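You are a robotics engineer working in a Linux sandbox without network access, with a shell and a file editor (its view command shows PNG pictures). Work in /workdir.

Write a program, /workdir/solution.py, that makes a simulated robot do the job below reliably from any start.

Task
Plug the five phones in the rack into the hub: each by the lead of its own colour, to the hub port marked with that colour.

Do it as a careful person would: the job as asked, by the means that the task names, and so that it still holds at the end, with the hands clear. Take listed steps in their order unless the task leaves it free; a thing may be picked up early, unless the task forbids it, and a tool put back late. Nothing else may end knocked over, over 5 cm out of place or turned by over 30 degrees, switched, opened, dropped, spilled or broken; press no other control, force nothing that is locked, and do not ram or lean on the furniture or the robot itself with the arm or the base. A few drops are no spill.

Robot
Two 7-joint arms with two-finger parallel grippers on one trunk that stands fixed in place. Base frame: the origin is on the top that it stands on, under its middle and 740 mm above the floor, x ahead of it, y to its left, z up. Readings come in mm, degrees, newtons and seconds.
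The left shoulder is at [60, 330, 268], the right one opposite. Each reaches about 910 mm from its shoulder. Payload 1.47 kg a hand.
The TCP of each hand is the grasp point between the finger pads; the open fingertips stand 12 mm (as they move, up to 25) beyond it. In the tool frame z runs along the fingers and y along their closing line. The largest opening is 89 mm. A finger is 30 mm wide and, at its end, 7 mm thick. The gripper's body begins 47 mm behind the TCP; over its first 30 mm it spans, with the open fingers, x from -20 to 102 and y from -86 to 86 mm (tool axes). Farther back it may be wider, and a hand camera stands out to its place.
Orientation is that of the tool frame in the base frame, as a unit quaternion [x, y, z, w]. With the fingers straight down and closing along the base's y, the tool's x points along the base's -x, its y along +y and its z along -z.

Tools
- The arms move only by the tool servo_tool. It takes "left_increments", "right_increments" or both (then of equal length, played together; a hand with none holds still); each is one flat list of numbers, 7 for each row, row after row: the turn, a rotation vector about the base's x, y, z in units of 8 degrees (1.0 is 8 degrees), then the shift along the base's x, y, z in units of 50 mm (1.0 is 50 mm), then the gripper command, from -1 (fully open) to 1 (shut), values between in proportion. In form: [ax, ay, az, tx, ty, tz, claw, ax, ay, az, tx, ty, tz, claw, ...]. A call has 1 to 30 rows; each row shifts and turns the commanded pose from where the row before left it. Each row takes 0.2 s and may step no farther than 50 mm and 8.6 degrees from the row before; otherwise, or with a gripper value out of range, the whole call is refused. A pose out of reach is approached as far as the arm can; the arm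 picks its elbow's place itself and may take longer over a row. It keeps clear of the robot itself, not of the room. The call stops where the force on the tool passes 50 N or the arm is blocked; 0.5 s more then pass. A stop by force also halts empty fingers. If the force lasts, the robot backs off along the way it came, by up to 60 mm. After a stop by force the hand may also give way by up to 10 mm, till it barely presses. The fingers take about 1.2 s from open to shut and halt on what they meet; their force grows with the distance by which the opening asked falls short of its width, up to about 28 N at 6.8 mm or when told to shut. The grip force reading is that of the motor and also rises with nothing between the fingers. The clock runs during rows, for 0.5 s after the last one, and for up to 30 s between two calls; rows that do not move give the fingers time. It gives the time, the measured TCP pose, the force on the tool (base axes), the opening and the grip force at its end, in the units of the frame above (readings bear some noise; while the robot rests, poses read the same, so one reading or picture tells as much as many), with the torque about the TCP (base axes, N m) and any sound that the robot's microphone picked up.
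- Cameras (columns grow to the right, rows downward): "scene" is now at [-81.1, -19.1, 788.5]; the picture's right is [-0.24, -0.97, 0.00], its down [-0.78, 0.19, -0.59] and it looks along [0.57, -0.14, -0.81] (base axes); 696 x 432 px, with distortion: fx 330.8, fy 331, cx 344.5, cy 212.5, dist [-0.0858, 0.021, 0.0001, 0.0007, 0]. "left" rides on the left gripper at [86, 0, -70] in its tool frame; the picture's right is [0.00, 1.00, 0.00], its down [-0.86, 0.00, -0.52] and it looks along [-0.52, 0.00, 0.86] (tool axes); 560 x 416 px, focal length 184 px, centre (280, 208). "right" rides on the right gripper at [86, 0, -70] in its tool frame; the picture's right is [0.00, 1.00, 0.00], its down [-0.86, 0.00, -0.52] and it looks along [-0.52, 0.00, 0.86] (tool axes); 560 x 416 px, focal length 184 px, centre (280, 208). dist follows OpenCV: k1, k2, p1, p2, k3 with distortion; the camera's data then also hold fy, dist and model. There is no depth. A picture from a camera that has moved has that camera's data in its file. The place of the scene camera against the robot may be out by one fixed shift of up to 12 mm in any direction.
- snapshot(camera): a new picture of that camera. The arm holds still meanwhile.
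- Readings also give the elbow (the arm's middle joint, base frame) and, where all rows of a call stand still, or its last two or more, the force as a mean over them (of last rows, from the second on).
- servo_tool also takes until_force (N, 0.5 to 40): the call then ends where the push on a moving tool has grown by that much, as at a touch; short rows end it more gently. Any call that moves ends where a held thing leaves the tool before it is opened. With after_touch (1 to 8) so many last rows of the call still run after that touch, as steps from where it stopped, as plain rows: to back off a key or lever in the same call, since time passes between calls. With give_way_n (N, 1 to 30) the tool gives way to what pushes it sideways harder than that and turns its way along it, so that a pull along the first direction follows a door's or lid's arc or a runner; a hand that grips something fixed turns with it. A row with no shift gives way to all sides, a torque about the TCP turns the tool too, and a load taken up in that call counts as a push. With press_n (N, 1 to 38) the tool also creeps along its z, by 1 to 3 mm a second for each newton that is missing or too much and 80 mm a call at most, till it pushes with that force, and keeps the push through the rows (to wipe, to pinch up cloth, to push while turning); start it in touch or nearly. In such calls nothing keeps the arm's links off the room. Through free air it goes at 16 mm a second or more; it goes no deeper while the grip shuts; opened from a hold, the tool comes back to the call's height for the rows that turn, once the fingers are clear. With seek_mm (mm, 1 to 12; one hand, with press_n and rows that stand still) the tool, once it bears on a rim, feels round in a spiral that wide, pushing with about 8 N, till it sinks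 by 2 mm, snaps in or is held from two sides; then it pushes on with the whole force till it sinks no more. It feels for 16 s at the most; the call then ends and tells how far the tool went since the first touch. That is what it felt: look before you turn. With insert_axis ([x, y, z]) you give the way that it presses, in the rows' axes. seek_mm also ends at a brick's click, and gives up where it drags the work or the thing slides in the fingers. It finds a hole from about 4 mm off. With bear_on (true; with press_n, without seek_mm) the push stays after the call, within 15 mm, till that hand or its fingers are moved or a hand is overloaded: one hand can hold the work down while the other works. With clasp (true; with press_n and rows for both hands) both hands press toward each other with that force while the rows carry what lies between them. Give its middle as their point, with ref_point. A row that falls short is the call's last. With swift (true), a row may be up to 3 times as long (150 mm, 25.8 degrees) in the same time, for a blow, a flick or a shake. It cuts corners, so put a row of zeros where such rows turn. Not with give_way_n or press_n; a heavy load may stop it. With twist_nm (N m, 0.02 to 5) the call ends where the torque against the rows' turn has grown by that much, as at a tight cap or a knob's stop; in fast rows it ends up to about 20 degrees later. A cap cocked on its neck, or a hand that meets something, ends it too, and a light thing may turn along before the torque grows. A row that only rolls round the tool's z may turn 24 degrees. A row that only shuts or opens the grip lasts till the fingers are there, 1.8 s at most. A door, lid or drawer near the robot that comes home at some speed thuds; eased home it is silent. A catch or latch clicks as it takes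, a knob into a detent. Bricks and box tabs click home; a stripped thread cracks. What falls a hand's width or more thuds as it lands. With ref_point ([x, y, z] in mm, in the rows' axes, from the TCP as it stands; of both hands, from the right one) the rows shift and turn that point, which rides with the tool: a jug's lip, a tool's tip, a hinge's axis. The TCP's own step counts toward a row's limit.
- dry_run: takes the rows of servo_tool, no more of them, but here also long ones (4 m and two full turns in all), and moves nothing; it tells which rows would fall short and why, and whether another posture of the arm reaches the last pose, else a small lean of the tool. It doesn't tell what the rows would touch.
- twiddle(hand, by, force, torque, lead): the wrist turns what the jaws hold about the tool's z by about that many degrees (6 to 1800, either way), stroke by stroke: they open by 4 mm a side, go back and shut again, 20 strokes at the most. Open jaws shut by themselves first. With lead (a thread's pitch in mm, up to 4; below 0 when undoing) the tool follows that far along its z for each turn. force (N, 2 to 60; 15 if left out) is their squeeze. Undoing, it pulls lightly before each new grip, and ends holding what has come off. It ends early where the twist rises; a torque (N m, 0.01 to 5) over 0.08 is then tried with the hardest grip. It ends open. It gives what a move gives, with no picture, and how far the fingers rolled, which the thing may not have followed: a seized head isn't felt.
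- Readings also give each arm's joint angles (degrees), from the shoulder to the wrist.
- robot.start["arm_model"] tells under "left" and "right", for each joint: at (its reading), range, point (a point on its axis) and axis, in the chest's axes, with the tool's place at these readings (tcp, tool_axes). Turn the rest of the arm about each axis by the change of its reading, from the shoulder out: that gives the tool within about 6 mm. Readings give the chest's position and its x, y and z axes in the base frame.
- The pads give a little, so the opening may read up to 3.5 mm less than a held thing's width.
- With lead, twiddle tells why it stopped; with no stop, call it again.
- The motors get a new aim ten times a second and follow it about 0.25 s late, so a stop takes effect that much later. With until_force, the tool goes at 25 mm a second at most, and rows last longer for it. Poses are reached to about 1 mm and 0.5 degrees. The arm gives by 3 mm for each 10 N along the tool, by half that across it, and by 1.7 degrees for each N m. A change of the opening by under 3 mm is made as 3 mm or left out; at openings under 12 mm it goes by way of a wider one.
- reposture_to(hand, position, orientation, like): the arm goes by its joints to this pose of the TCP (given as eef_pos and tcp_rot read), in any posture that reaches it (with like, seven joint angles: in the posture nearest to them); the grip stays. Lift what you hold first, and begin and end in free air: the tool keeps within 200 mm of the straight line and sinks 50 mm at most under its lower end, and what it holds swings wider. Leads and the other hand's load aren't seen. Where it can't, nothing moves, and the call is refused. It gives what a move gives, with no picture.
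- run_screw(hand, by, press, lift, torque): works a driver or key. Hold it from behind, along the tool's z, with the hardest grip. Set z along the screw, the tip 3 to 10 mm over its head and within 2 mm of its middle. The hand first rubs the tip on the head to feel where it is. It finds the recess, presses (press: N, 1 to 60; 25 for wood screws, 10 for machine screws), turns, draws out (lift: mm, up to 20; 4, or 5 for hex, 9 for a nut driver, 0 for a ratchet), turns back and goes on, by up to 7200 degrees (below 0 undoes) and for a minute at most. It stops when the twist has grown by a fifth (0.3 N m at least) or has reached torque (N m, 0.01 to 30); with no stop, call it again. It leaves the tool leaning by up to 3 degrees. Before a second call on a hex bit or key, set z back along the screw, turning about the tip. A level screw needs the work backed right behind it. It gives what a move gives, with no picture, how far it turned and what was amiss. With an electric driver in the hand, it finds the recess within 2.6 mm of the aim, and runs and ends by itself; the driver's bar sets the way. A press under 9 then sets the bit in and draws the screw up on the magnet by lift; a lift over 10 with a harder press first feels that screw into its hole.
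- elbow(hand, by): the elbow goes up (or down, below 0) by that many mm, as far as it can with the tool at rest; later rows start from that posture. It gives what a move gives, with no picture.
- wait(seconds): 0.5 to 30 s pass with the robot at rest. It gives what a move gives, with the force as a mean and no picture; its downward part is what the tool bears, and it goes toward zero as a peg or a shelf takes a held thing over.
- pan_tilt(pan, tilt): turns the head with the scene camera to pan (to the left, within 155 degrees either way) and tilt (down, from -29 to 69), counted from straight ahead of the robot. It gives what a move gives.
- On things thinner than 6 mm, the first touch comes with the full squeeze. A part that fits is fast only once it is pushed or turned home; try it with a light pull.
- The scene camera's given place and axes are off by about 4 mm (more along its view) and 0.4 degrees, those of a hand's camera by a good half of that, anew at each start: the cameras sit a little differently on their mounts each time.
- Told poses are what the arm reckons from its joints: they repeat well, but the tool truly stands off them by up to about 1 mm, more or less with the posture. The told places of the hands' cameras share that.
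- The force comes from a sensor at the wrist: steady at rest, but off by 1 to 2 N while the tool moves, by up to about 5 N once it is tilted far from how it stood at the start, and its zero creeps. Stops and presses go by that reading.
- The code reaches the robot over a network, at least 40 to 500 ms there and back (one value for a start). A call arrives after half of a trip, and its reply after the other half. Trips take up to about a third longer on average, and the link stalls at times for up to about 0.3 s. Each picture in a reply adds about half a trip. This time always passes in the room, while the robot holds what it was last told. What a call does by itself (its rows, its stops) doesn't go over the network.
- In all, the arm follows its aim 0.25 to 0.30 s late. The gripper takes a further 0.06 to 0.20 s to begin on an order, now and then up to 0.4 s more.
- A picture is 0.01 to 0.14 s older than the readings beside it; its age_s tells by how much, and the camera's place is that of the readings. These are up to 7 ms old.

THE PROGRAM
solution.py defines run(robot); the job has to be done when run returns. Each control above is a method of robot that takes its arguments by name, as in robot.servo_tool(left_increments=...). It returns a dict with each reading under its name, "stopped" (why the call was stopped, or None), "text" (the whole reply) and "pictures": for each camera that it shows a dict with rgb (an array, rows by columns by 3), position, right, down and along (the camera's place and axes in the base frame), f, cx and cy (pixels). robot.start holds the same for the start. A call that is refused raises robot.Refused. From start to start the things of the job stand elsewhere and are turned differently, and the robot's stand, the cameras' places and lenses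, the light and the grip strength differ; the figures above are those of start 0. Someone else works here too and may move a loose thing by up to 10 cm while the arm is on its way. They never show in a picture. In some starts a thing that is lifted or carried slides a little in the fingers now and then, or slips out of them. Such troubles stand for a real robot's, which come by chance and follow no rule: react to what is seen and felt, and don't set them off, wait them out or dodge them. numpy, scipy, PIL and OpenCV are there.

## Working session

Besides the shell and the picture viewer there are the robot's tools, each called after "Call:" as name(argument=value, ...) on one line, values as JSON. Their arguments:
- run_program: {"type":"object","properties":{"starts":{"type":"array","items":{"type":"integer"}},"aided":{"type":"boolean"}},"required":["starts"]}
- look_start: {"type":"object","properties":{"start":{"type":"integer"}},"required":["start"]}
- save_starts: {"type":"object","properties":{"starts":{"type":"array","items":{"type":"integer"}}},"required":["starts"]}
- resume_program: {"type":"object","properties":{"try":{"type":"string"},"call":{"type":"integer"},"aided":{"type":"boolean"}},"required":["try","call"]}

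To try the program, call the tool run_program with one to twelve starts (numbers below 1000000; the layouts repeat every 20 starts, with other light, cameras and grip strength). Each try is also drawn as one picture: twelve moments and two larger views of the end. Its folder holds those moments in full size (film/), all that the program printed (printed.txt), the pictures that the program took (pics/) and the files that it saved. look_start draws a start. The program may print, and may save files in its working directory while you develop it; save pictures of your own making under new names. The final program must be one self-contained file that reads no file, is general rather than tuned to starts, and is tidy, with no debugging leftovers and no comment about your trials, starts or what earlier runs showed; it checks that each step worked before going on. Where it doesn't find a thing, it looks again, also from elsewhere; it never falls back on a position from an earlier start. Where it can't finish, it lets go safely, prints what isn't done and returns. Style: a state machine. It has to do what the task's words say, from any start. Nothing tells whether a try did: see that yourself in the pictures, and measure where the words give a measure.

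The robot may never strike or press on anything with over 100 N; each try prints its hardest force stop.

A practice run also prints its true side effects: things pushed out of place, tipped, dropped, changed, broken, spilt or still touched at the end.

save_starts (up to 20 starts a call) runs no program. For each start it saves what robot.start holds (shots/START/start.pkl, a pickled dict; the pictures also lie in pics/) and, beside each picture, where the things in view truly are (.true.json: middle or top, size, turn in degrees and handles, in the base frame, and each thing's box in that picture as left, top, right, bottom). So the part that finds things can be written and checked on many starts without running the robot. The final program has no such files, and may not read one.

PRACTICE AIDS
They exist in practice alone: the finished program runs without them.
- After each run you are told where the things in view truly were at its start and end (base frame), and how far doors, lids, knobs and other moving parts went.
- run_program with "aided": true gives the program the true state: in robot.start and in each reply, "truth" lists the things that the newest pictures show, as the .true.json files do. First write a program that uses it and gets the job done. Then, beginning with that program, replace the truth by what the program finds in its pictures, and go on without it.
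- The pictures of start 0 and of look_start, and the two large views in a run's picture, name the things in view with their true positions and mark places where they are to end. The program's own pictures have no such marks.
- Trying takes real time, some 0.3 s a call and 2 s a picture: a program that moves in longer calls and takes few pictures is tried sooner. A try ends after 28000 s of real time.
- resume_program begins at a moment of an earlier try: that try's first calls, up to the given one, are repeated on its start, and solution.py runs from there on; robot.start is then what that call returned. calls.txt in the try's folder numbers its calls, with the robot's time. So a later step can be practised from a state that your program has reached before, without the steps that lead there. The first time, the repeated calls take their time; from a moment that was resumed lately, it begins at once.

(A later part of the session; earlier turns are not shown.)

```bash
cd /workdir; cat dev/src/60_insert.py; cat runs/036_start137/log.txt | head -150
```

```text
# ----------------------------------------------------------------- inserting

TOUCH_FORCE, ROCKING_FORCE, PROBE_FORCE, HOME_FORCE, HARDEST_PUSH = 2.5, 6.0, 11.0, 13.0, 30.0
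ROCKING_STROKES = (1, 0, -1, -1, 0, 1)


class Insertion:
    """Feels for a socket with the held plug, likeliest spot first, and pushes the plug home."""

    def __init__(self, arm, kind, nose, axes, target, attitude, doubt):
        """nose: the plug's tip in hand axes; target: the TCP with it at the mouth; doubt: along b and z."""
        self.arm, self.kind, self.nose, self.axes, self.target, self.attitude = arm, kind, nose, axes, target, attitude
        self.z, self.b = np.mgrid[-7:7.1:0.25, -5:5.1:0.25]
        self.belief = (1 + ((self.b / doubt[0]) ** 2 + (self.z / doubt[1]) ** 2) / 4) ** -3.0
        self.face, self.standoff, self.touch, self.sunk = -2.0, 4.0, None, 0.0

    def place(self):
        return (self.arm.pos - self.target) @ self.axes

    def likeliest(self):
        gain = cv2.GaussianBlur(cv2.blur(self.belief, (7, 7)), (0, 0), 1.5)
        spot = np.unravel_index(gain.argmax(), gain.shape)
        return np.array([0.0, self.b[spot], self.z[spot]])

    def rocking(self, angle):
        """Rows that pitch the hand up and down about the plug's tip, which frees a plug that sits askew."""
        turn = angle * self.axes[:, 1]
        offset = np.cross(self.arm.hand.rot @ self.nose, np.radians(turn))
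        return [servo_row(stroke * turn, stroke * offset) for stroke in ROCKING_STROKES]

    def press(self, force_limit):
        """Pushes on, giving way sideways, and harder the deeper the tip sinks; tells whether it clicked.

        The wrist is turned against its yielding meanwhile, and the arm is left unloaded.
        """
        arm, self.touch, self.sunk = self.arm, None, 0.0
        rest, aim, wound, clicked = arm.force, arm.pos, np.zeros(3), False
        step, force = np.array([-self.standoff, 0.0, 0.0]), np.zeros(3)
        for _ in range(30):
            turn = 0.7 * Rotation.from_matrix(turned(*self.attitude) @ arm.hand.rot.T).as_rotvec(degrees=True)
            rocking = self.rocking(min(2.0 + 0.15 * force[0], 5.0)) if force[0] > ROCKING_FORCE and not clicked else []
            arm.play(even_rows(turn, self.axes @ step, 2.1) + rocking)
            aim, wound = aim + self.axes @ step, wound + turn
            force, place = (arm.force - rest) @ self.axes, self.place()
            if self.touch is None and force[0] > TOUCH_FORCE:
                self.touch = place
            if self.touch is not None:
                self.sunk = max(self.face, self.touch[0]) - place[0] - 0.04 * force[0]
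            clicked |= "snap" in arm.heard
            enough = HOME_FORCE if clicked else min(force_limit + 5.0 * self.sunk, HARDEST_PUSH)
            if arm.stopped or force[0] > enough or place[0] < -self.kind.tip - 7:
                break
            step = np.array([-1.8, 0.3 * force[1], 0.3 * force[2]])
        if not arm.stopped:
            arm.play(even_rows(-wound, arm.pos - aim, 4.0))
        return clicked or "snap" in arm.heard

    def probe(self, spot, force_limit):
        """Tries one spot, and learns from a miss."""
        arm = self.arm
        start = self.target + self.axes @ (spot + (self.standoff, 0.0, -0.4))
        arm.go((start, *self.attitude), step=5)
        arm.settle(start)
        if self.press(force_limit):
            return True
        self.draw_out()
        if self.touch is None or self.sunk > self.kind.tip - 1:
            raise Setback("the plug went in without clicking home")
        self.face, self.standoff = self.touch[0], max(self.touch[0], -1.0) + 3.0
        self.belief[(np.abs(self.b - self.touch[1]) < 0.9) & (np.abs(self.z - self.touch[2]) < 0.9)] *= 0.12
        return False

    def draw_out(self):
        """Pulls the plug straight back until its tip is clear of the socket."""
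        for _ in range(3):
            way = self.standoff - 0.5 - self.place()[0]
            if way < 1.0:
                break
            self.arm.shift(way * self.axes[:, 0], step=4)

    def search(self):
        return any(self.probe(self.likeliest(), PROBE_FORCE + 0.4 * count) for count in range(14))


[0 0s] SURVEY  l [391.7  -8.8 398.7] [  39    1    7   88    0   91 -134]
[10 18s]    rack [332.4  48.5   0. ] [0 0 0] 0.35 [86.1  0.4 71.2] None
[21 38s]    rack [332.3  48.3   0. ] [0 0 0] 0.26 [84.3  1.  68.1] None
[23 43s]    leads 10 ['green', 'blue', 'purple', 'yellow', 'red']
[23 43s] FIND green flat r [ 517.2 -345.6  359.9] [-3 -4  1 99  0 84 -2]
[27 46s]    plug flat [ 349.3 -435.7    9.7] [ 4 18 -3] 0.07 true None other [ 626.4 -421.9   14.1] [-177   -3    0]
[27 46s] INSPECT green flat r [ 508.9 -359.8  309.7] [ -4  -6   0 110   0  76  -4]
[36 57s]    plug flat [ 350.6 -435.4    9.1] [ 3  1 -1] 0.05 true None other [ 626.4 -421.9   14.1] [-177   -3    0]
[36 57s] GRIP green flat r [ 356.3 -434.8   54.2] [-11  -9  -9 160  -3  29 -20]
[42 64s]    held [ -7.3  -0.  -21. ] [0 1 0] 15.8 True 0.9
[42 64s] CARRY green flat r [ 357.7 -434.8   50.4] [-11  -8  -9 160  -3  28 -20]
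[42 64s]    landing [196.5 -73.3   0. ] -51.739301132501474
[47 81s] AIM green flat r [421.8 152.5 162.3] [ 16  39  51  88 -32  68  72]
[49 83s] PUSH green flat r [415.7 152.9 109.7] [ 16  44  50  91 -35  63  74]
[66 105s]    probe [-0.2 -0.7] True touch [-1.5 -0.6 -1.3] end [-8.7 -0.1 -0.5] rest [ 0.7 -1.2 -0.5] F 0.1:-0 -0.5:1 -1.5:3 -2.2:5 -2.6:6 -3.0:8 -3.8:9 -4.5:10 -4.9:13 -5.6:14 -6.4:15 -8.6:13 -8.7:15
[66 105s] RELEASE green flat r [387.2 152.6 108.5] [ 16  40  50  96 -34  60  76]
[71 109s]    seated? green flat True [ 1.4 -1.1  0. ] 0.08 true None
[71 109s] FIND green small r [316.1 152.4 170.5] [ 14  29  57 103 -27  63  80]
[76 115s]    plug small [547.9 -14.    1.6] [112 -15   6] 0.06 true None other None
[76 115s] INSPECT green small r [510.5  46.6 209.8] [37 24  3 89 -2 67 41]
[85 127s]    plug small [548.5 -13.3   3.8] [109   1   1] 0.07 true None other None
[85 127s] GRIP green small r [547.   -8.2  49.6] [ 24  35  11 100  -9  46 -70]
[91 135s]    held [ -8.9  -0.  -21.3] [0 1 0] 12.2 True 0.9
[91 135s] CARRY green small r [545.1  -5.6  45.7] [ 24  35  11 100 -10  46 -69]
[93 144s] AIM green small r [488.6  49.8  69.1] [ 44  31  -3 102   3  48  40]
[95 144s]    socket (np.float64(-0.5), 0.7)
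[95 144s] PUSH green small r [495.5  48.8  70.9] [ 44  31  -3 101   3  48  39]
[106 160s]    probe [ 0.  -0.6] True touch [-1.  -0.4 -0.2] end [-6.2  0.2  0.4] rest [ 1.  -0.2  0. ] F 0.4:1 -1.0:3 -1.5:5 -1.5:8 -2.8:9 -3.3:9 -4.0:12 -6.1:10 -6.2:13
[106 160s] RELEASE green small r [468.7  48.6  70.1] [ 47  28  -4 106   4  46  40]
[111 165s]    seated? green small True [ 0.8 -0.9  0. ] 0.05 true None
[111 165s] FIND blue flat r [398.3  49.3 169.3] [ 50  11  -2 114   0  56  48]
[115 170s]    plug flat [ 608.1 -309.4   13.5] [-177    1    4] 0.05 true None other [ 332.7 -322.5   11.6] [ 3 11 -5]
[115 170s] INSPECT blue flat r [ 487.9 -244.5  310.9] [ 34  -9 -21 112  -4  76  14]
[124 187s]    plug flat [ 609.4 -308.8    9.1] [-177    0   -1] 0.05 true None other [ 332.7 -322.5   11.6] [ 3 11 -5]
[124 187s] GRIP blue flat r [ 603.7 -308.7   53.5] [ 33  32 -34 110  25  45 163]
[130 195s]    held [ -8.1  -0.  -21.2] [0 0 0] 15.8 True 0.9
[130 195s] CARRY blue flat r [ 601.3 -309.3   51.2] [ 33  32 -34 110  25  45 162]
[130 195s]    landing [196.5 177.3   0. ] 52.260698867498526
[135 214s] AIM blue flat r [420.8  49.2 164.1] [ 56  14 -11 111   3  56  44]
[137 216s] PUSH blue flat r [418.1  48.2 108.5] [ 58  18 -13 115   6  48  42]
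[151 232s]    probe [-0.1 -0.4] True touch [-2.3 -0.1 -1. ] end [-10.2  -0.1  -0.1] rest [ 0.9 -0.8 -2.5] F 0.6:-0 -1.1:1 -2.3:3 -3.3:4 -3.7:7 -5.2:6 -5.4:10 -6.9:9 -9.2:8 -10.2:10 -10.2:13
[151 232s] RELEASE blue flat r [386.9  48.6 109. ] [ 60  15 -11 119   4  46  46]
[156 236s]    seated? blue flat True [ 0.1 -0.9  0. ] 0.08 true None
[156 236s] FIND blue small r [316.   48.1 170.8] [ 63   1  -7 125   0  53  56]
[161 244s]    plug small [547.5 208.9   3.3] [-110    4   -8] 0.06 true None other None
[161 244s] INSPECT blue small l [508.1 156.7 211.7] [ 53   4 -32 116   2  61  20]
[170 256s]    plug small [547.9 209.1   3. ] [-111    1   -3] 0.06 true None other None
[170 256s] GRIP blue small l [545.4 204.1  47.6] [  36   23  -22  121   14   38 -106]
[176 264s]    held [ -8.8  -0.  -21.2] [0 1 0] 12.2 True 0.9
[176 264s] CARRY blue small l [544.5 201.9  45.2] [  36   24  -21  121   14   38 -106]
[178 274s] AIM blue small l [488.2 137.2  69.8] [ 60  19 -37 126  17  42  12]
[180 274s]    socket (np.float64(0.0), 0.7)
[180 274s] PUSH blue small l [494.9 135.9  69.9] [ 60  19 -36 125  18  42  11]
[195 293s]    probe [-0.3  0. ] True touch [-0.4  0.3 -0.1] end [-8.   0.3  0.3] rest [ 2.1 -1.   1.4] F 0.5:1 -0.4:3 -1.4:5 -1.8:7 -2.7:7 -3.6:10 -4.3:12 -6.6:11 -7.8:12 -8.0:15
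[195 293s] RELEASE blue small l [466.9 137.3  70.1] [ 64  15 -38 131  16  39  14]
[200 298s]    seated? blue small True [ 0.2 -0.3  0. ] 0.09 true None
[200 298s] FIND purple flat l [396.6 135.9 170.4] [ 69 -15 -38 139 -11  52  39]
[206 306s]    plug flat [ 344.9 -360.1   10.8] [ 2 18 -3] 0.06 true None other [ 622.1 -346.7   10.9] [-177   -3    0]
[206 306s] INSPECT purple flat r [ 503.3 -282.2  309.8] [  1  -6   5 110   1  76   6]
[215 317s]    plug flat [ 345.8 -359.9    8.8] [1 0 0] 0.05 true None other [ 622.1 -346.7   10.9] [-177   -3    0]
[215 317s] GRIP purple flat r [ 352.3 -359.8   53.5] [ -4 -13  -2 164  -1  28  -6]
[222 325s]    held [ -7.6   0.  -21.2] [0 1 0] 15.8 True 0.9
[222 325s] CARRY purple flat r [ 353.  -359.8   50.8] [ -4 -12  -2 164  -2  28  -5]
[222 325s]    landing [196.5 229.3   0. ] 52.260698867498526
[227 342s] AIM purple flat r [421.3 101.1 163.7] [ 34  22  18 101  -8  59  55]
[229 344s] PUSH purple flat r [416.6 100.4 109.6] [ 35  26  18 104  -9  52  56]
[246 364s]    probe [ 0.2 -0.8] True touch [-3.4 -0.7 -0.1] end [-11.   -0.5  -0.3] rest [ 3.2  2.1 -1.6] F 0.1:0 -1.4:0 -2.4:2 -3.4:5 -3.9:5 -4.0:8 -6.3:9 -7.0:10 -8.9:10 -10.7:8 -10.8:12 -11.0:13
[246 364s] RELEASE purple flat r [385.5 100.1 108.9] [ 36  22  18 110  -8  49  58]
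[251 369s]    seated? purple flat True [-0.4 -0.5  0. ] 0.07 true None
[251 369s] FIND purple small r [316.4 100.7 170.9] [ 39  10  22 115  -4  55  62]
[257 378s]    plug small [545.9 265.3   5.2] [-103    3   -9] 0.07 true None other None
[257 378s] INSPECT purple small l [507.1 209.3 209. ] [  9   0   6 120   0  60  15]
[266 390s]    plug small [546.6 265.6   4.1] [-102    8   -1] 0.06 true None other None
[266 390s] GRIP purple small l [544.9 260.   48. ] [  0  20   9 124  -5  36 -90]
[273 398s]    held [ -8.5   0.  -20.6] [0 2 0] 12.2 True 0.9
[273 398s] CARRY purple small l [544.7 259.8  47.5] [  0  20   8 124  -5  36 -90]
[275 408s] AIM purple small l [486.5 225.5  69.9] [ 12  10   2 133   0  38  14]
[277 408s]    socket (np.float64(0.25), 0.7)
[277 408s] PUSH purple small l [494.3 225.   69.2] [ 12  12   1 131   0  39  14]
[292 424s]    probe [-0.1 -0.6] True touch [-1.2 -0.1  0.4] end [-8.1 -0.   1.1] rest [ 2.1 -0.1 -1.3] F 0.6:1 -1.2:3 -2.2:4 -2.7:6 -3.6:8 -5.0:8 -6.9:9 -7.9:9 -8.0:11 -8.1:15
[292 424s] RELEASE purple small l [466.3 225.2  69.7] [ 12   7   2 137   0  38  15]
[297 429s]    seated? purple small True [-0.1  0.   0. ] 0.07 true None
[297 429s] FIND yellow flat l [396.2 224.3 168.9] [ 14 -18   4 146   2  53  16]
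[302 434s]    plug flat [ 337.8 -284.6   10. ] [ 4  9 -2] 0.05 true None other [ 615.8 -271.3    9.6] [-177    1    2]
[302 434s] INSPECT yellow flat r [ 496.8 -206.2  310.5] [ 30  -5 -13 109  -1  76  17]
[310 446s]    plug flat [ 339.4 -283.5    9.5] [3 0 1] 0.05 true None other [ 615.8 -271.3    9.6] [-177    1    2]
[310 446s] GRIP yellow flat r [ 345.9 -282.    53.7] [ 26 -14 -18 165  -9  29  14]
[317 455s]    held [ -7.2   0.  -21.2] [0 0 0] 15.8 True 0.9
[317 455s] CARRY yellow flat r [ 346.2 -283.2   50.8] [ 26 -13 -18 165  -9  28  13]
[317 455s]    landing [ 235.3 -242.5    0. ] -37.739301132501474
[322 469s] AIM yellow flat r [421.4 -55.1 164. ] [ 29   1   9 126   0  52  37]
[324 471s] PUSH yellow flat r [416.  -55.2 108.6] [ 29   6   9 131  -2  43  39]
[340 490s]    probe [ 0. -1.] True touch [-2.5 -0.1  0.2] end [-10.6  -0.2   0.1] rest [ 1.6  0.7 -2.7] F 0.2:0 -1.8:1 -2.5:3 -3.3:5 -3.8:7 -5.8:8 -6.1:9 -7.9:9 -10.2:8 -10.6:11 -10.6:15
[340 490s] RELEASE yellow flat r [386.  -55.6 109.1] [ 30   2  10 136   0  42  40]
[345 494s]    seated? yellow flat True [-0.4 -0.8  0. ] 0.09 true None
[345 494s] FIND yellow small r [316.  -56.4 169.9] [ 38 -14   8 142   2  52  45]
[349 498s]    plug small [ 585.8 -188.2    3.5] [133  -1   5] 0.04 true None other None
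[349 498s] INSPECT yellow small r [ 549.1 -122.3  209.9] [ 27  12  -4 105   1  63  22]
[357 511s]    plug small [ 587.  -188.5    3.6] [133  -1   1] 0.06 true None other None
[357 511s] GRIP yellow small r [ 583.3 -183.2   47.8] [  12   28    4  111   -2   41 -116]
[363 519s]    held [ -8.8  -0.  -21.8] [ 0 -1  0] 12.2 True 0.9
[363 519s] CARRY yellow small r [ 581.  -182.9   45.8] [  12   28    4  111   -3   41 -115]
[365 528s] AIM yellow small r [488.6 -39.2  69.5] [ 45  21 -11 118   5  40  31]
[367 529s]    socket (np.float64(-1.25), 0.7)
[367 529s] PUSH yellow small r [494.9 -39.5  71.3] [ 44  22 -11 117   5  41  30]
[382 549s]    probe [ 0. -0.] True touch [-0.9  0.4  0.1] end [-8.3  0.7  0.2] rest [1.1 0.4 0. ] F -0.3:1 -0.9:3 -2.0:5 -2.1:8 -3.0:9 -3.5:11 -4.3:12 -6.2:12 -8.1:12 -8.3:15
[382 549s] RELEASE yellow small r [466.5 -39.5  70.8] [ 47  19 -12 122   5  39  32]
[387 554s]    seated? yellow small True [-0.6 -0.7  0. ] 0.19 true None
[387 554s] FIND red flat r [397.3 -39.  170.2] [ 50   0  -9 128   0  53  40]
[391 559s]    plug flat [ 614.7 -385.5    6.4] [-177    2    1] 0.04 true None other [ 334.8 -398.8    6.5] [ 4 14 -3]
[391 559s] INSPECT red flat r [ 494.4 -323.   310.7] [ 34 -10 -30 113  -5  76   6]
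[399 572s]    plug flat [ 615.1 -384.5    8.7] [-177    0   -2] 0.05 true None other [ 334.8 -398.8    6.5] [ 4 14 -3]
[399 572s] GRIP red flat r [ 609.5 -385.5   53.9] [ 33  38 -43 107  34  49 150]
[405 581s]    held [ -7.8   0.  -21. ] [0 0 0] 15.8 True 0.9
[405 581s] CARRY red flat r [ 607.  -383.4   50.2] [ 32  38 -43 107  34  49 149]
[405 581s]    landing [ 196.5 -229.3    0. ] -51.739301132501474
[410 597s] AIM red flat r [421.9  -3.6 163.9] [ 63   8 -22 119   4  53  39]
[412 599s] PUSH red flat r [417.   -3.5 108.4] [ 62  13 -20 123   6  45  37]
[426 616s]    probe [-0.1 -0.2] True touch [-3.1  0.   0. ] end [-11.1  -0.3   0. ] rest [ 0.9 -0.2  0.6] F 0.6:0 -0.5:0 -2.2:2 -3.1:5 -3.9:6 -4.4:8 -6.2:9 -6.7:11 -7.4:12 -9.7:10 -11.1:12 -11.1:15
[426 616s] RELEASE red flat r [385.9  -3.6 108.8] [ 63   9 -18 128   4  44  42]
[431 621s]    seated? red flat True [-0.7 -0.6  0. ] 0.08 true None
[431 621s] FIND red small r [316.4  -3.5 169.6] [ 65  -6 -13 134  -2  52  54]
[435 624s]    plug small [ 547.2 -170.5    2.8] [103   2   3] 0.05 true None other None
[435 624s] INSPECT red small r [ 510.5 -109.9  210.6] [ 56   8 -31 111   4  62  23]
[443 634s]    plug small [ 548.3 -170.6    5.1] [103   8  -1] 0.05 true None other None
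[443 634s] GRIP red small r [ 547.6 -164.7   50.2] [ 44  26 -27 118  18  40 -96]
[449 642s]    held [ -8.4   0.  -20.8] [0 2 0] 12.2 True 0.9
[449 642s] CARRY red small r [ 547.  -165.1   47.1] [ 46  27 -28 118  19  40 -97]
[451 651s] AIM red small r [ 489.7 -126.9   70.1] [ 70  23 -46 124  25  44   7]
[453 652s]    socket (np.float64(0.0), 0.7)
[453 652s] PUSH red small r [ 495.5 -126.6   69. ] [ 69  24 -46 123  26  45   6]
[468 668s]    probe [ 0.6 -0.6] True touch [-2.1  0.2  0.6] end [-8.1 -0.1  0.8] rest [ 1.   0.2 -1.2] F 0.6:1 -0.6:1 -2.1:3 -2.7:5 -3.8:6 -5.8:6 -7.6:6 -7.7:9 -7.9:11 -8.1:14
[468 668s] RELEASE red small r [ 467.9 -127.1   70. ] [ 74  19 -48 129  22  42  10]
[473 672s]    seated? red small True [-0.6 -1.1  0. ] 0.04 true None
[473 672s] REVIEW  r [ 398.  -127.5  169.9] [ 83 -16 -50 138 -16  54  43]
[475 674s]    seated? yellow flat True [-0.7 -0.8  0. ] 0.10 true None
[475 674s]    seated? yellow small True [-0.9 -0.9  0. ] 0.23 true None
[475 674s]    seated? red small True [-0.8 -1.4  0. ] 0.04 true None
[478 679s]    seated? green small True [-0.3  2.2  0. ] 0.14 true None
[478 679s]    seated? blue flat True [-1. -1.  0.] 0.12 true None
[478 679s]    seated? purple flat True [-1.5 -0.2  0. ] 0.09 true None
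[478 679s]    seated? red flat True [-1.1 -0.8  0. ] 0.09 true None
[480 681s]    seated? green flat True [0.1 0.9 0. ] 0.12 true None
[480 681s]    seated? blue small True [-0.6 -0.5  0. ] 0.08 true None
[480 681s]    seated? purple small True [-1.1 -0.   0. ] 0.06 true None
[481 683s]   PRINT All five phones are plugged into the hub.
[481 683s]   PRINT real 2595 cpu 25 sim 683 calls 481 probes 10
```

```bash
cd /workdir; cat dev/src/10_geometry.py dev/src/20_picture.py dev/src/30_rack.py
```

```text
"""Plugs the five phones in the rack into the hub, each by the lead of its colour.

Each lead is done in two jobs: its flat plug goes into the hub, then its small
plug goes into the phone. A state machine takes every job through finding,
gripping, carrying, aiming, pushing home and checking. Units: mm, degrees, N.

Rack axes: a points out of the sockets, b to the left along the rack, z up; the
origin is on the table under the hub's middle. Plug axes: x runs from the tip to
the cable, z is up; the origin is the middle of the plastic body.
"""
from contextlib import suppress
from dataclasses import dataclass, replace
from enum import Enum, auto
from itertools import combinations

import cv2
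import numpy as np
from scipy.optimize import least_squares, linear_sum_assignment
from scipy.spatial.transform import Rotation

UP = np.array([0.0, 0.0, 1.0])
FLAT = np.array([1.0, 1.0, 0.0])
HUES = {"red": 0.0, "yellow": 48.0, "green": 127.0, "blue": 220.0, "purple": 273.0}

PORT_SLOTS = (-104.0, -52.0, 0.0, 52.0, 104.0)
PHONE_SLOTS = (-176.0, -88.0, 0.0, 88.0, 176.0)
HUB_FRONT, HUB_TOP, PORT_HEIGHT = 35.0, 104.0, 88.0
PHONE_FRONT, PHONE_TOP, SOCKET_HEIGHT = 116.0, 56.0, 49.0
MARK_MIDDLE, MARK_HALF, STRIPE_HEIGHT, STRIPE_HALF = 22.4, (11.0, 17.5), 101.0, 2.0
RACK_BACK, RACK_FRONT, RACK_HALF_WIDTH = -45.0, 135.0, 246.0


@dataclass(frozen=True)
class Kind:
    """One of a lead's two plugs: the size of its body, and the length and thickness of its tip."""
    name: str
    length: float
    width: float
    height: float
    tip: float
    tip_height: float

    @property
    def outline(self):
        """Half the size of the sharp box that looks like the rounded body."""
        return np.array([self.length, self.width - 0.7, self.height - 1.9]) / 2

    @property
    def nose(self):
        return np.array([-self.length / 2 - self.tip, 0.0, 0.0])

    def fills(self, opening):
        """Whether fingers this far apart hold the body flat by its sides."""
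        return -1.3 < opening - self.width < 1.0

    def greatest_roll(self, z):
        """About how far the body can be rolled with its middle this high over the table."""
        return np.degrees((2 * z - self.height) / self.width)

    def resting_tip_height(self, pitch, roll):
        """How high the middle of the tip is when the plug rests on its front edge."""
        pitch, roll = np.abs(np.sin(np.radians([pitch, roll])))
        return max(self.height / 2 + self.width / 2 * roll - self.tip * pitch, self.tip_height / 2)


FLAT_PLUG = Kind("flat", 23.0, 16.0, 8.4, 10.0, 4.5)
SMALL_PLUG = Kind("small", 21.0, 12.4, 7.6, 7.0, 2.6)


def wrap(angle):
    return (angle + 180.0) % 360.0 - 180.0


def turned(yaw, pitch=0.0, roll=0.0):
    """Rotation matrix; a positive pitch raises the x axis."""
    return Rotation.from_euler("ZYX", [yaw, -pitch, roll], degrees=True).as_matrix()


def angles_of(rotation):
    yaw, pitch, roll = Rotation.from_matrix(rotation).as_euler("ZYX", degrees=True)
    return np.array([yaw, -pitch, roll])


def heading(yaw):
    return np.array([np.cos(np.radians(yaw)), np.sin(np.radians(yaw)), 0.0])


def bearing(vector):
    return float(np.degrees(np.arctan2(vector[1], vector[0])))


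def rectangle(middle, half_u, half_v):
    middle, half_u, half_v = (np.asarray(v, float) for v in (middle, half_u, half_v))
    return np.array([middle - half_u - half_v, middle + half_u - half_v,
                     middle + half_u + half_v, middle - half_u + half_v])


def box(low, high):
    return np.array([[x, y, z] for x in (low[0], high[0]) for y in (low[1], high[1]) for z in (low[2], high[2])], float)


@dataclass
class Pose:
    pos: np.ndarray
    rot: np.ndarray

    def to_world(self, local):
        return np.asarray(local, float) @ self.rot.T + self.pos

    def to_local(self, world):
        return (np.asarray(world, float) - self.pos) @ self.rot

    def carrying(self, inner):
        return Pose(self.to_world(inner.pos), self.rot @ inner.rot)

    def relative(self, other):
        return Pose(self.to_local(other.pos), self.rot.T @ other.rot)

    def inverse(self):
        return Pose(-self.pos @ self.rot, self.rot.T)

    @property
    def yaw(self):
        return bearing(self.rot[:, 0])

    @property
    def pitch(self):
        return float(np.degrees(np.arcsin(np.clip(self.rot[2, 0], -1, 1))))


# ------------------------------------------------------------------ pictures

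def told_camera(data):
    axes = np.column_stack([data["right"], data["down"], data["along"]])
    return Pose(np.array(data["position"], float), Rotation.from_matrix(axes).as_matrix())


class Picture:
    """A white-balanced picture with its camera's pose and, if a hand carries it, that hand's."""

    def __init__(self, data, camera=None, hand=None, opening=0.0):
        self.data, self.hand, self.opening = data, hand, opening
        self.camera = camera or told_camera(data)
        rgb = np.asarray(data["rgb"], np.float32)
        light = rgb.mean(2)
        plain = (np.ptp(rgb, axis=2) < 0.3 * light) & (rgb.max(2) < 250)
        bright = plain & (light >= np.percentile(light[plain], 55))
        self.rgb = rgb * (200.0 / np.median(rgb[bright], axis=0)).astype(np.float32)
        red, green, blue = self.rgb.transpose(2, 0, 1)
        self.chroma = np.dstack([red - (green + blue) / 2, (green - blue) * np.float32(np.sqrt(0.75))])
        self.shape = light.shape
        self._tints, self._shares = {}, {}

    def project(self, points):
        """Pixel places (column, row) of points in the base frame."""
        local = self.camera.to_local(points)
        depth = np.maximum(local[..., 2], 1e-3)
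        x, y = np.clip(local[..., 0] / depth, -9, 9), np.clip(local[..., 1] / depth, -9, 9)
        if "dist" in self.data:
            k1, k2, p1, p2, k3 = self.data["dist"]
            r2 = x * x + y * y
            gain = 1 + r2 * (k1 + r2 * (k2 + r2 * k3))
            x, y = (x * gain + 2 * p1 * x * y + p2 * (r2 + 2 * x * x),
                    y * gain + 2 * p2 * x * y + p1 * (r2 + 2 * y * y))
        focal = self.data["f"]
        return np.stack([self.data["cx"] - 0.5 + focal * x,
                         self.data["cy"] - 0.5 + self.data.get("fy", focal) * y], -1)

    def tint(self, colour):
        """How much of the colour each pixel holds; greys and other colours give nothing."""
        if colour not in self._tints:
            hue = heading(HUES[colour]).astype(np.float32)
            along = self.chroma @ hue[:2]
            across = np.abs(self.chroma @ np.array([-hue[1], hue[0]]))
            self._tints[colour] = np.maximum(along - 3.0 * np.maximum(across - 0.25 * along - 3.0, 0), 0)
        return self._tints[colour]

    def share(self, colour):
        """The colour's cover of each pixel, from 0 to 1, evened out over light and shade."""
        if colour not in self._shares:
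            tint = cv2.GaussianBlur(self.tint(colour), (0, 0), 0.6)
            level = cv2.GaussianBlur(cv2.dilate(tint, np.ones((5, 5))), (0, 0), 1.0)
            floor = 45.0 if colour == "yellow" else 24.0
            self._shares[colour] = np.clip(2.0 * tint / np.maximum(level, floor) - 0.6, 0, 1)
        return self._shares[colour]

    def sample(self, image, points):
        """The image's values where these points (rows by columns by 3) appear."""
        pixels = self.project(points).astype(np.float32)
        return cv2.remap(image, pixels[..., 0], pixels[..., 1], cv2.INTER_LINEAR)

    def outline(self, points, grow=0):
        """A mask of the points' convex outline."""
        mask = np.zeros(self.shape, np.uint8)
        hull = cv2.convexHull(np.round(self.project(points)).astype(np.int32))
        cv2.fillConvexPoly(mask, hull, 1)
        if grow:
            cv2.polylines(mask, [hull], True, 1, 2 * grow + 1)
        return mask.astype(bool)

    def gripper(self, grow=2):
        """A mask of the hand that carries the camera, for openings up to 40 mm."""
        mask = np.zeros(self.shape, bool)
        if self.hand is not None:
            half = self.opening / 2
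            finger = [(half, -25), (half + 7, -25), (half, 15), (half + 15, 12)]
            lever = [(half + 2, 12), (half + 16, 12), (half + 2, 50), (62, 50)]
            parts = [[(x, side * y, z) for x in (-15, 15) for y, z in part] for part in (finger, lever) for side in (-1, 1)]
            for part in parts + [box((-20, -50, 50), (35, 50, 80))]:
                mask |= self.outline(self.hand.to_world(part), grow)
        return mask


def ground_grid(low, high, step, height):
    """Level points between two corners; rows run along x, columns along y."""
    x, y = np.meshgrid(np.arange(low[0], high[0], step), np.arange(low[1], high[1], step), indexing="ij")
    return np.dstack([x, y, np.full_like(x, height, dtype=float)])


class Patch:
    """Some pixels of one picture and their tint, to be explained by the faces of a model."""

    def __init__(self, picture, image, region, faintest):
        rows, columns = np.nonzero(region)
        self.picture, self.pixels = picture, np.column_stack([columns, rows]).astype(float)
        self.values = image[region].astype(float)
        self.level = np.percentile(self.values, 85) if len(self.values) >= 30 else 0.0
        self.shows = self.level > faintest

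    def cover(self, quad, blur=1.15):
        """How much of each pixel a convex four-cornered face covers in a soft picture."""
        sides = quad[[1, 2, 3, 0]] - quad
        sense = np.sign(sides[0, 0] * sides[1, 1] - sides[0, 1] * sides[1, 0])
        inward = sense * sides[:, ::-1] * (-1, 1) / (np.hypot(sides[:, :1], sides[:, 1:]) + 1e-9)
        inside = np.tanh((self.pixels @ inward.T - (quad * inward).sum(1)) / blur) / 2
        return np.maximum(inside[:, 0] + inside[:, 2], 0) * np.maximum(inside[:, 1] + inside[:, 3], 0)

    def errors(self, layers):
        """What is left when the faces' layers are mixed to match the tint, in alike strengths."""
        layers = np.column_stack(layers)
        total = layers.sum(1)
        level = max(total @ self.values / (total @ total + 1e-6), 0.5 * self.level)
        pull = 1.5 * np.eye(layers.shape[1])
        strengths = np.linalg.solve(layers.T @ layers + pull, layers.T @ self.values + pull.diagonal() * level)
        return (layers @ np.maximum(strengths, 0.35 * level) - self.values) / self.level


def solve(misfits, start, spread):
    """The change that explains the patches best. spread: each part's likely size, 0 to keep it fixed."""
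    spread = np.asarray(spread, float)
    free, change = spread > 0, np.array(start, float)

    def errors(trial):
        change[free] = trial
        pixels = np.concatenate(misfits(change))
        softened = pixels * np.sqrt(2 / (1 + np.hypot(1, pixels / 0.15)))
        return np.concatenate([softened, 0.25 * trial / spread[free]])

    change[free] = least_squares(errors, change[free], x_scale=np.sqrt(spread[free]), max_nfev=20, ftol=1e-4, xtol=1e-4).x
    return change


def root_mean_square(values):
    return float(np.sqrt(np.mean(np.square(values))))


# ---------------------------------------------------------------------- rack

@dataclass
class Rack:
    """Where the rack stands, and the b of each colour's hub port and phone."""
    pose: Pose
    ports: dict
    phones: dict

    def point(self, a, b, z=0.0):
        return self.pose.to_world((a, b, z))

    def socket(self, colour, kind):
        """The mouth of the socket that takes this plug, in rack axes."""
        if kind is FLAT_PLUG:
            return np.array([HUB_FRONT, self.ports[colour], PORT_HEIGHT])
        return np.array([PHONE_FRONT, self.phones[colour], SOCKET_HEIGHT])

    def distance(self, point):
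        """How far a point lies outside the rack's footprint."""
        a, b, _ = self.pose.to_local(point)
        return float(np.hypot(max(RACK_BACK - a, a - RACK_FRONT, 0), max(abs(b) - RACK_HALF_WIDTH, 0)))

    def differs_from(self, pose, eye):
        """Whether a pose seen from that point puts any socket farther off than such a view can err."""
        sockets = [self.socket(colour, kind) for colour in HUES for kind in (FLAT_PLUG, SMALL_PLUG)]
        here, there = self.pose.to_world(sockets), pose.to_world(sockets)
        return bool(np.any(np.linalg.norm(there - here, axis=1) > 0.022 * np.linalg.norm(here - eye, axis=1)))

    def coloured_parts(self, picture, colour, grow=3):
        """A mask of the rim of the phone's case and of the hub's mark that share a lead's colour."""
        phone, port = self.phones[colour], self.ports[colour]
        parts = [box((20, phone - 39, 41), (PHONE_FRONT, phone - 32, PHONE_TOP)),
                 box((20, phone + 32, 41), (PHONE_FRONT, phone + 39, PHONE_TOP)),
                 box((PHONE_FRONT - 12, phone - 39, 41), (PHONE_FRONT + 1, phone + 39, PHONE_TOP)),
                 box((8, port - 19, 95), (HUB_FRONT, port + 19, HUB_TOP))]
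        return np.any([picture.outline(self.pose.to_world(part), grow) for part in parts], axis=0)


def spot_rack(pictures):
    """The rack's rough pose from the row of five coloured marks, or None."""
    step, best, found = 4.0, 2.6, None
    grid = ground_grid((-320, -560), (320, 560), step, HUB_TOP)
    for picture in pictures:
        for yaw in range(-42, 43, 3):
            points = Pose(np.array([400.0, 0.0, 0.0]), turned(yaw)).to_world(grid)
            marks = []
            for colour in HUES:
                view = picture.sample(picture.share(colour), points)
                around = (cv2.boxFilter(view, -1, (15, 11), normalize=False)
                          - cv2.boxFilter(view, -1, (11, 9), normalize=False)) / 66
                marks.append(cv2.blur(view, (9, 5)) - 1.5 * around)
            slots = np.array([np.roll(marks, -round(b / step), axis=2) for b in PORT_SLOTS])
            score = np.minimum(slots.max(0).sum(0), slots.max(1).sum(0))
            peak = np.unravel_index(score.argmax(), score.shape)
            if score[peak] > best:
                best, found = score[peak], Pose((points[peak] - MARK_MIDDLE * heading(yaw)) * FLAT, turned(yaw))
    return found


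def read_colours(pictures, pose, slots, low, high, height):
    """Gives each colour the slot whose patch, between two corners, shows it best."""
    seen = np.zeros((len(HUES), len(slots)))
    for picture in pictures:
        for row, colour in enumerate(HUES):
            share = picture.share(colour)
            for column, b in enumerate(slots):
                patch = pose.to_world(ground_grid(low, high, 1.5, height) + (0, b, 0))
                seen[row, column] = max(seen[row, column], picture.sample(share, patch).mean())
    rows, columns = linear_sum_assignment(-seen)
    if seen[rows, columns].min() < 0.2:
        return None
    return {colour: slots[column] for colour, column in zip(HUES, columns)}


def read_rack(pictures, pose):
    ports = read_colours(pictures, pose, PORT_SLOTS, (14, -12), (29, 13), HUB_TOP)
    phones = read_colours(pictures, pose, PHONE_SLOTS, (PHONE_FRONT - 9, -25), (PHONE_FRONT + 1, 26), PHONE_TOP)
    return Rack(pose, ports, phones) if ports and phones else None


class MarkPatch(Patch):
    """One of the hub's marks, with the stripe below it on the hub's front."""

    def __init__(self, picture, colour, pose, b, margin, hidden):
        self.top = rectangle((MARK_MIDDLE, b, HUB_TOP), (MARK_HALF[0], 0, 0), (0, MARK_HALF[1], 0))
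        self.stripe = rectangle((HUB_FRONT, b, STRIPE_HEIGHT), (0, 0, STRIPE_HALF), (0, MARK_HALF[1], 0))
        super().__init__(picture, picture.share(colour), picture.outline(pose.to_world(self.top), margin) & ~hidden, 0.5)

    def misfit(self, pose):
        layers = [self.cover(self.picture.project(pose.to_world(self.top)))]
        if pose.to_local(self.picture.camera.pos)[0] > HUB_FRONT + 5:
            layers.append(self.cover(self.picture.project(pose.to_world(self.stripe))))
        return self.errors(layers)


def fit_rack(pictures, rack, calibrate=False, hidden=None):
    """Fits the marks to one camera's pictures and gives the rack's pose, or None.

    To calibrate, the camera's place on its hand is fitted too and put right in the pictures.
    Otherwise the marks' height is left free, to take up what error remains in the camera's.
    """
    spread = (30, 30, 0, 10, 2, 2, 2, 0.3, 0.3, 0.3) if calibrate else (30, 30, 2, 10)
    cameras, change = [picture.camera for picture in pictures], np.zeros(len(spread))

    def pose_at(change):
        return Pose(rack.pose.pos + change[:3], turned(rack.pose.yaw + change[3]))

    def misfits(change):
        if calibrate:
            correction = Pose(change[4:7], Rotation.from_rotvec(change[7:], degrees=True).as_matrix())
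            for picture, camera in zip(pictures, cameras):
                picture.camera = camera.carrying(correction)
        pose = pose_at(change)
        return [patch.misfit(pose) for patch in patches]

    for margin in (8, 3):
        patches = []
        for picture in pictures:
            mask = picture.gripper(6 if calibrate else 2) | (False if hidden is None else hidden)
            patches += [MarkPatch(picture, colour, pose_at(change), b, margin, mask) for colour, b in rack.ports.items()]
        patches = [patch for patch in patches if patch.shows]
        if len(patches) < 2:
            return None
        change = solve(misfits, change, spread)
        matched = sum(root_mean_square(misfit) < 0.2 for misfit in misfits(change))
    change[2] = 0.0
    return pose_at(change) if matched >= max(2, 0.5 * len(patches)) else None


def measure_socket(picture, rack, colour):
    """How far along b the phone's socket shows from its place in the rack, and how unsure that is."""
    step, mouth = 0.25, rack.socket(colour, SMALL_PLUG)
    z, b = np.mgrid[-7:7 + step:step, -14:14 + step:step]
    points = rack.pose.to_world(mouth + np.dstack([np.zeros_like(b), b, z]))
    face = picture.sample(picture.tint(colour), points)
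    z, b = np.mgrid[-4.5:4.5 + step:step, -8:8 + step:step]
    hole = (1 - np.tanh((np.abs(b) - 5.5) / 0.8)) * (1 - np.tanh((np.abs(z) - 2.9) / 1.1))
    match = cv2.matchTemplate(face, -hole.astype(np.float32), cv2.TM_CCOEFF_NORMED)
    if match.max() < 0.45:
        return 0.0, 2.0
    aside = (match.max(0).argmax() - (match.shape[1] - 1) / 2) * step
    return (aside, 0.7) if match.max() > 0.75 else (0.85 * aside, 1.1)
```

```bash
cd /workdir; cat dev/src/40_plug.py dev/src/50_arm.py
```

```text
# --------------------------------------------------------------------- plugs

RELIEF_LENGTH, RELIEF_RADIUS = 8.0, 2.8


@dataclass
class Sighting:
    """A plug's pose as fitted to pictures; misfit is the mean error as a share of its colour."""
    kind: Kind
    pose: Pose
    misfit: float


class PlugPatch(Patch):
    """A plug's body and the root of its cable in one picture."""

    def __init__(self, picture, colour, kind, pose, margin, hidden):
        self.half = kind.outline
        region = picture.outline(pose.to_world(box(-self.half, self.half)), margin) & ~hidden
        super().__init__(picture, picture.tint(colour), region, 6.0)

    def misfit(self, pose):
        """One layer stands for each half of each face of the body, and one for the cable's root."""
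        eye, spans = pose.to_local(self.picture.camera.pos), np.diag(self.half)
        across = np.cross(eye, (1.0, 0.0, 0.0))
        across *= RELIEF_RADIUS / (np.linalg.norm(across) + 1e-9)
        quads = [rectangle(np.sign(eye[axis]) * spans[axis], spans[axis - 1], spans[axis - 2]) for axis in range(3)]
        quads.append(rectangle(spans[0] + (RELIEF_LENGTH - 1, 0, 0), (RELIEF_LENGTH, 0, 0), across))
        quads = self.picture.project(pose.to_world(np.array(quads)))
        front, back = self.picture.project(pose.to_world([-spans[0], spans[0]]))
        rearward = np.clip((self.pixels - front) @ (back - front) / ((back - front) @ (back - front) + 1.0), 0, 1)
        end, side, top = (self.cover(quads[axis]) * (abs(eye[axis]) > self.half[axis]) for axis in range(3))
        root = self.cover(quads[3])
        if eye[0] > 0:
            end, side, top = end * (1 - root), side * (1 - root), top * (1 - root)
        else:
            root = root * np.clip(1 - end - side - top, 0, 1)
        return self.errors([end, root, side * rearward, side * (1 - rearward), top * rearward, top * (1 - rearward)])


def fit_plug(pictures, colour, kind, guess, spread, hidden=None, margins=(6, 3)):
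    """Fits the plug's box to the pictures. spread: trust in the guess's x, y, z, yaw, pitch, roll."""
    start = angles_of(guess.rot)
    level_axes, change = turned(start[0]), np.zeros(6)
    hidden = hidden or [picture.gripper() for picture in pictures]

    def pose_at(change):
        return Pose(guess.pos + level_axes @ change[:3], turned(*(start + change[3:])))

    def misfits(change):
        pose = pose_at(change)
        return [patch.misfit(pose) for patch in patches]

    for margin in margins:
        patches = [PlugPatch(picture, colour, kind, pose_at(change), margin, mask) for picture, mask in zip(pictures, hidden)]
        patches = [patch for patch in patches if patch.shows]
        if 2 * len(patches) <= len(pictures):
            return Sighting(kind, guess, 1.0)
        change = solve(misfits, change, spread)
    return Sighting(kind, pose_at(change), float(np.mean([root_mean_square(misfit) for misfit in misfits(change)])))


def thick_places(pictures, colour, hidden, middle, heights):
    """Places where all pictures show a lump of the colour with a cable leaving it: rough plug poses."""
    step = 2.0
    shares = [picture.share(colour) * ~mask for picture, mask in zip(pictures, hidden)]

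    def common(points):
        return np.min([picture.sample(share, points) for picture, share in zip(pictures, shares)], axis=0)

    grid = ground_grid(middle - 280, middle + 280, step, 0.0)
    lumps = np.array([cv2.GaussianBlur(common(grid + z * UP), (0, 0), 4.0 / step) - 0.001 * z for z in heights])
    best, level = lumps.max(0), lumps.argmax(0)
    peaks = np.argwhere((best == cv2.dilate(best, np.ones((21, 21)))) & (best > 0.55))
    yaws, found = np.arange(0, 360, 10), []
    rings = np.array([[radius * heading(yaw) for yaw in yaws] for radius in (15, 18, 21, 24, 27)])
    for row, column in sorted(peaks, key=lambda peak: -best[tuple(peak)]):
        centre = grid[row, column] + heights[level[row, column]] * UP
        around = np.mean([picture.sample(share, centre + rings) for picture, share in zip(pictures, shares)], axis=0)
        if around[2:].mean() < 0.25:
            found.append(Pose(centre, turned(yaws[around.mean(0).argmax()])))
    return found[:4]


def spot_plugs(pictures, colour, kinds, hidden, middle, heights=(7.0,)):
    """The lead's plugs that the pictures show, each as a list of its fits, best kind first."""
    plugs = []
    for guess in thick_places(pictures, colour, hidden, middle, heights):
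        fits = [fit_plug(pictures, colour, kind, guess, (8, 8, 3, 30, 10, 5), hidden, (4, 2)) for kind in kinds]
        plugs.append(sorted(fits, key=lambda fit: fit.misfit))
    return sorted((fits for fits in plugs if fits[0].misfit < 0.25), key=lambda fits: fits[0].misfit)


# ---------------------------------------------------------------------- arms

FLIP = np.diag([1.0, -1.0, -1.0])
FULL_OPENING, FINGERTIP, FINGER_HALF_WIDTH, FINGER_THICKNESS = 88.8, 25.0, 15.0, 7.0
SHOULDER_HEIGHT, ARM_LENGTH, WRIST_HEIGHT, WRIST_OFFSET = 268.0, 638.0, 247.0, 76.0
PICK_OPENING, CLEAR_HEIGHT = 28.0, 170.0


class Setback(Exception):
    """A step did not work; the state machine recovers from it."""


def claw_for(opening):
    return 1 - 2 * opening / FULL_OPENING


def servo_row(turn, offset):
    """One servo row, less its grip, from a rotation vector and a shift."""
    return [*turn / 8, *offset / 50]


def even_rows(turn, offset, step):
    count = int(max(np.linalg.norm(offset) / step, np.linalg.norm(turn) / 8)) + 1
    return [servo_row(turn / count, offset / count)] * count


class Arm:
    """One arm, steered by its hand frame: at the TCP, x toward the camera, z up the fingers."""

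    def __init__(self, robot, name):
        self.robot, self.name = robot, name
        self.side = 1.0 if name == "left" else -1.0
        self.shoulder = np.array([60.0, 330.0 * self.side, SHOULDER_HEIGHT])
        self.claw = claw_for(PICK_OPENING)
        self.read(robot.start)
        self.lens = self.hand.relative(told_camera(robot.start["pictures"][name]))

    def read(self, reply):
        self.hand = Pose(np.array(reply[f"{self.name}_eef_pos"], float),
                         Rotation.from_quat(reply[f"{self.name}_tcp_rot"]).as_matrix() @ FLIP)
        self.force = np.array(reply[f"{self.name}_force"], float)
        self.opening = reply[f"{self.name}_opening"]
        self.joints = np.array(reply[f"{self.name}_joint angles"], float)
        self.stopped, self.heard = reply.get("stopped"), str(reply.get("heard") or "")

    @property
    def pos(self):
        return self.hand.pos

    @property
    def yaw(self):
        """The hand's yaw, counted on past half a turn as the wrist is wound."""
        wound = bearing(self.pos - self.shoulder) + self.side * self.joints[6]
        return wound + wrap(self.hand.yaw - wound)

    def easiest_yaw(self, point, yaw):
        """The same heading, counted so that the wrist is least wound at that point."""
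        straight = bearing(point - self.shoulder)
        return straight + wrap(yaw - straight)

    def within_reach(self, point, yaw=0.0, pitch=0.0, roll=0.0):
        """The nearest place at the same height that the hand gets to in this attitude."""
        outward, fingers = heading(bearing(point - self.shoulder)), turned(yaw, pitch, roll)[:, 2]
        point = point + outward * max((240.0 if point[2] > 60 else 218.0) - (point - self.shoulder) @ outward, 0.0)
        for _ in range(400):
            span = point + WRIST_HEIGHT * fingers - self.shoulder
            if np.hypot(np.linalg.norm(np.cross(span, fingers)) - WRIST_OFFSET, span @ fingers) < ARM_LENGTH:
                break
            point = point - 2.0 * outward
        return point

    def reaches(self, point, *attitude):
        return np.linalg.norm(self.within_reach(point, *attitude) - point) < 1.0

    def lowest(self):
        """The height of the fingertips' lowest corner."""
        half = np.array([FINGER_HALF_WIDTH, self.opening / 2 + FINGER_THICKNESS, 0.0])
        return self.hand.to_world(box(-half, half) - FINGERTIP * UP)[:, 2].min()

    def play(self, rows, **limits):
        for first in range(0, len(rows), 30):
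            numbers = [float(value) for row in rows[first:first + 30] for value in (*row, self.claw)]
            self.read(self.robot.servo_tool(**{f"{self.name}_increments": numbers}, **limits))
            if self.stopped:
                break

    def travel(self, *waypoints, step=40.0, turn=8.0, **limits):
        """Goes through (position, yaw[, pitch[, roll]]) waypoints; tells whether it got to the last."""
        pos, rot, rows = self.pos, self.hand.rot, []
        angles = np.array([self.yaw, *angles_of(rot)[1:]])
        for goal, *attitude in waypoints:
            change = np.array([*attitude, 0.0, 0.0][:3]) - angles
            count = int(max(np.linalg.norm(goal - pos) / step, np.abs(change).sum() / turn)) + 1
            for k in range(1, count + 1):
                following = turned(*(angles + change * k / count))
                rows.append(servo_row(Rotation.from_matrix(following @ rot.T).as_rotvec(degrees=True), (goal - pos) / count))
                rot = following
            pos, angles = np.array(goal, float), angles + change
        self.play(rows, **limits)
        return not self.stopped and np.linalg.norm(self.pos - pos) < 8.0

    def go(self, *waypoints, **options):
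        if not self.travel(*waypoints, **options):
            raise Setback(f"the {self.name} arm was held up")

    def swing(self, *waypoints, **options):
        """Like go, but waypoints out of reach are drawn in toward the shoulder."""
        self.go(*[(self.within_reach(*waypoint), *waypoint[1:]) for waypoint in waypoints], **options)

    def lower(self, waypoint):
        """Goes down gently to a pose, stopping at whatever is in the way."""
        if self.pos[2] - waypoint[0][2] > 2:
            self.go(waypoint, step=5, until_force=10)

    def shift(self, offset, step=30.0, **limits):
        self.play(even_rows(np.zeros(3), offset, step), **limits)

    def settle(self, goal, tolerance=0.4):
        for _ in range(3):
            if np.abs(goal - self.pos).max() < tolerance:
                break
            self.shift(0.9 * (goal - self.pos))

    def rise(self, height):
        if self.pos[2] < height - 2:
            self.travel((self.within_reach(self.pos * FLAT + height * UP), self.yaw), step=25)

    def fly(self, goal, yaw):
        """Takes the empty hand to a pose, passing over everything on the table."""
        goal = self.within_reach(goal)
        if np.linalg.norm((goal - self.pos)[:2]) > 20 or abs(yaw - self.yaw) > 10:
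            self.rise(CLEAR_HEIGHT)
            self.go((self.within_reach(goal * FLAT + max(goal[2], CLEAR_HEIGHT) * UP), yaw), step=45)
        if np.linalg.norm(goal - self.pos) > 3:
            self.go((goal, yaw), step=25)

    def unwind(self):
        """Brings an elbow that has swung aside back up over the hand."""
        if abs(self.joints[2]) > 55 and self.pos[2] > 200:
            facing = bearing(self.pos - self.shoulder)
            like = [facing, 0.0, 0.0, 110.0, 0.0, 70.0, float(np.clip(self.side * (self.yaw - facing), -170, 170))]
            orientation = Rotation.from_matrix(self.hand.rot @ FLIP).as_quat().tolist()
            with suppress(self.robot.Refused):
                self.read(self.robot.reposture_to(hand=self.name, position=self.pos.tolist(),
                                                  orientation=orientation, like=like))

    def park(self):
        home = np.array([290.0, 450.0 * self.side, 300.0])
        if np.linalg.norm(self.pos - home) > 10:
            self.fly(home, 0.0)
            self.unwind()

    def grip(self, opening):
        self.claw = claw_for(opening)
        self.play([[0.0] * 6])

    def pause(self, seconds):
        self.read(self.robot.wait(seconds=seconds))

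    def look(self):
        data = self.robot.snapshot(camera=self.name)["pictures"][self.name]
        return Picture(data, self.hand.carrying(self.lens), self.hand, self.opening)
```

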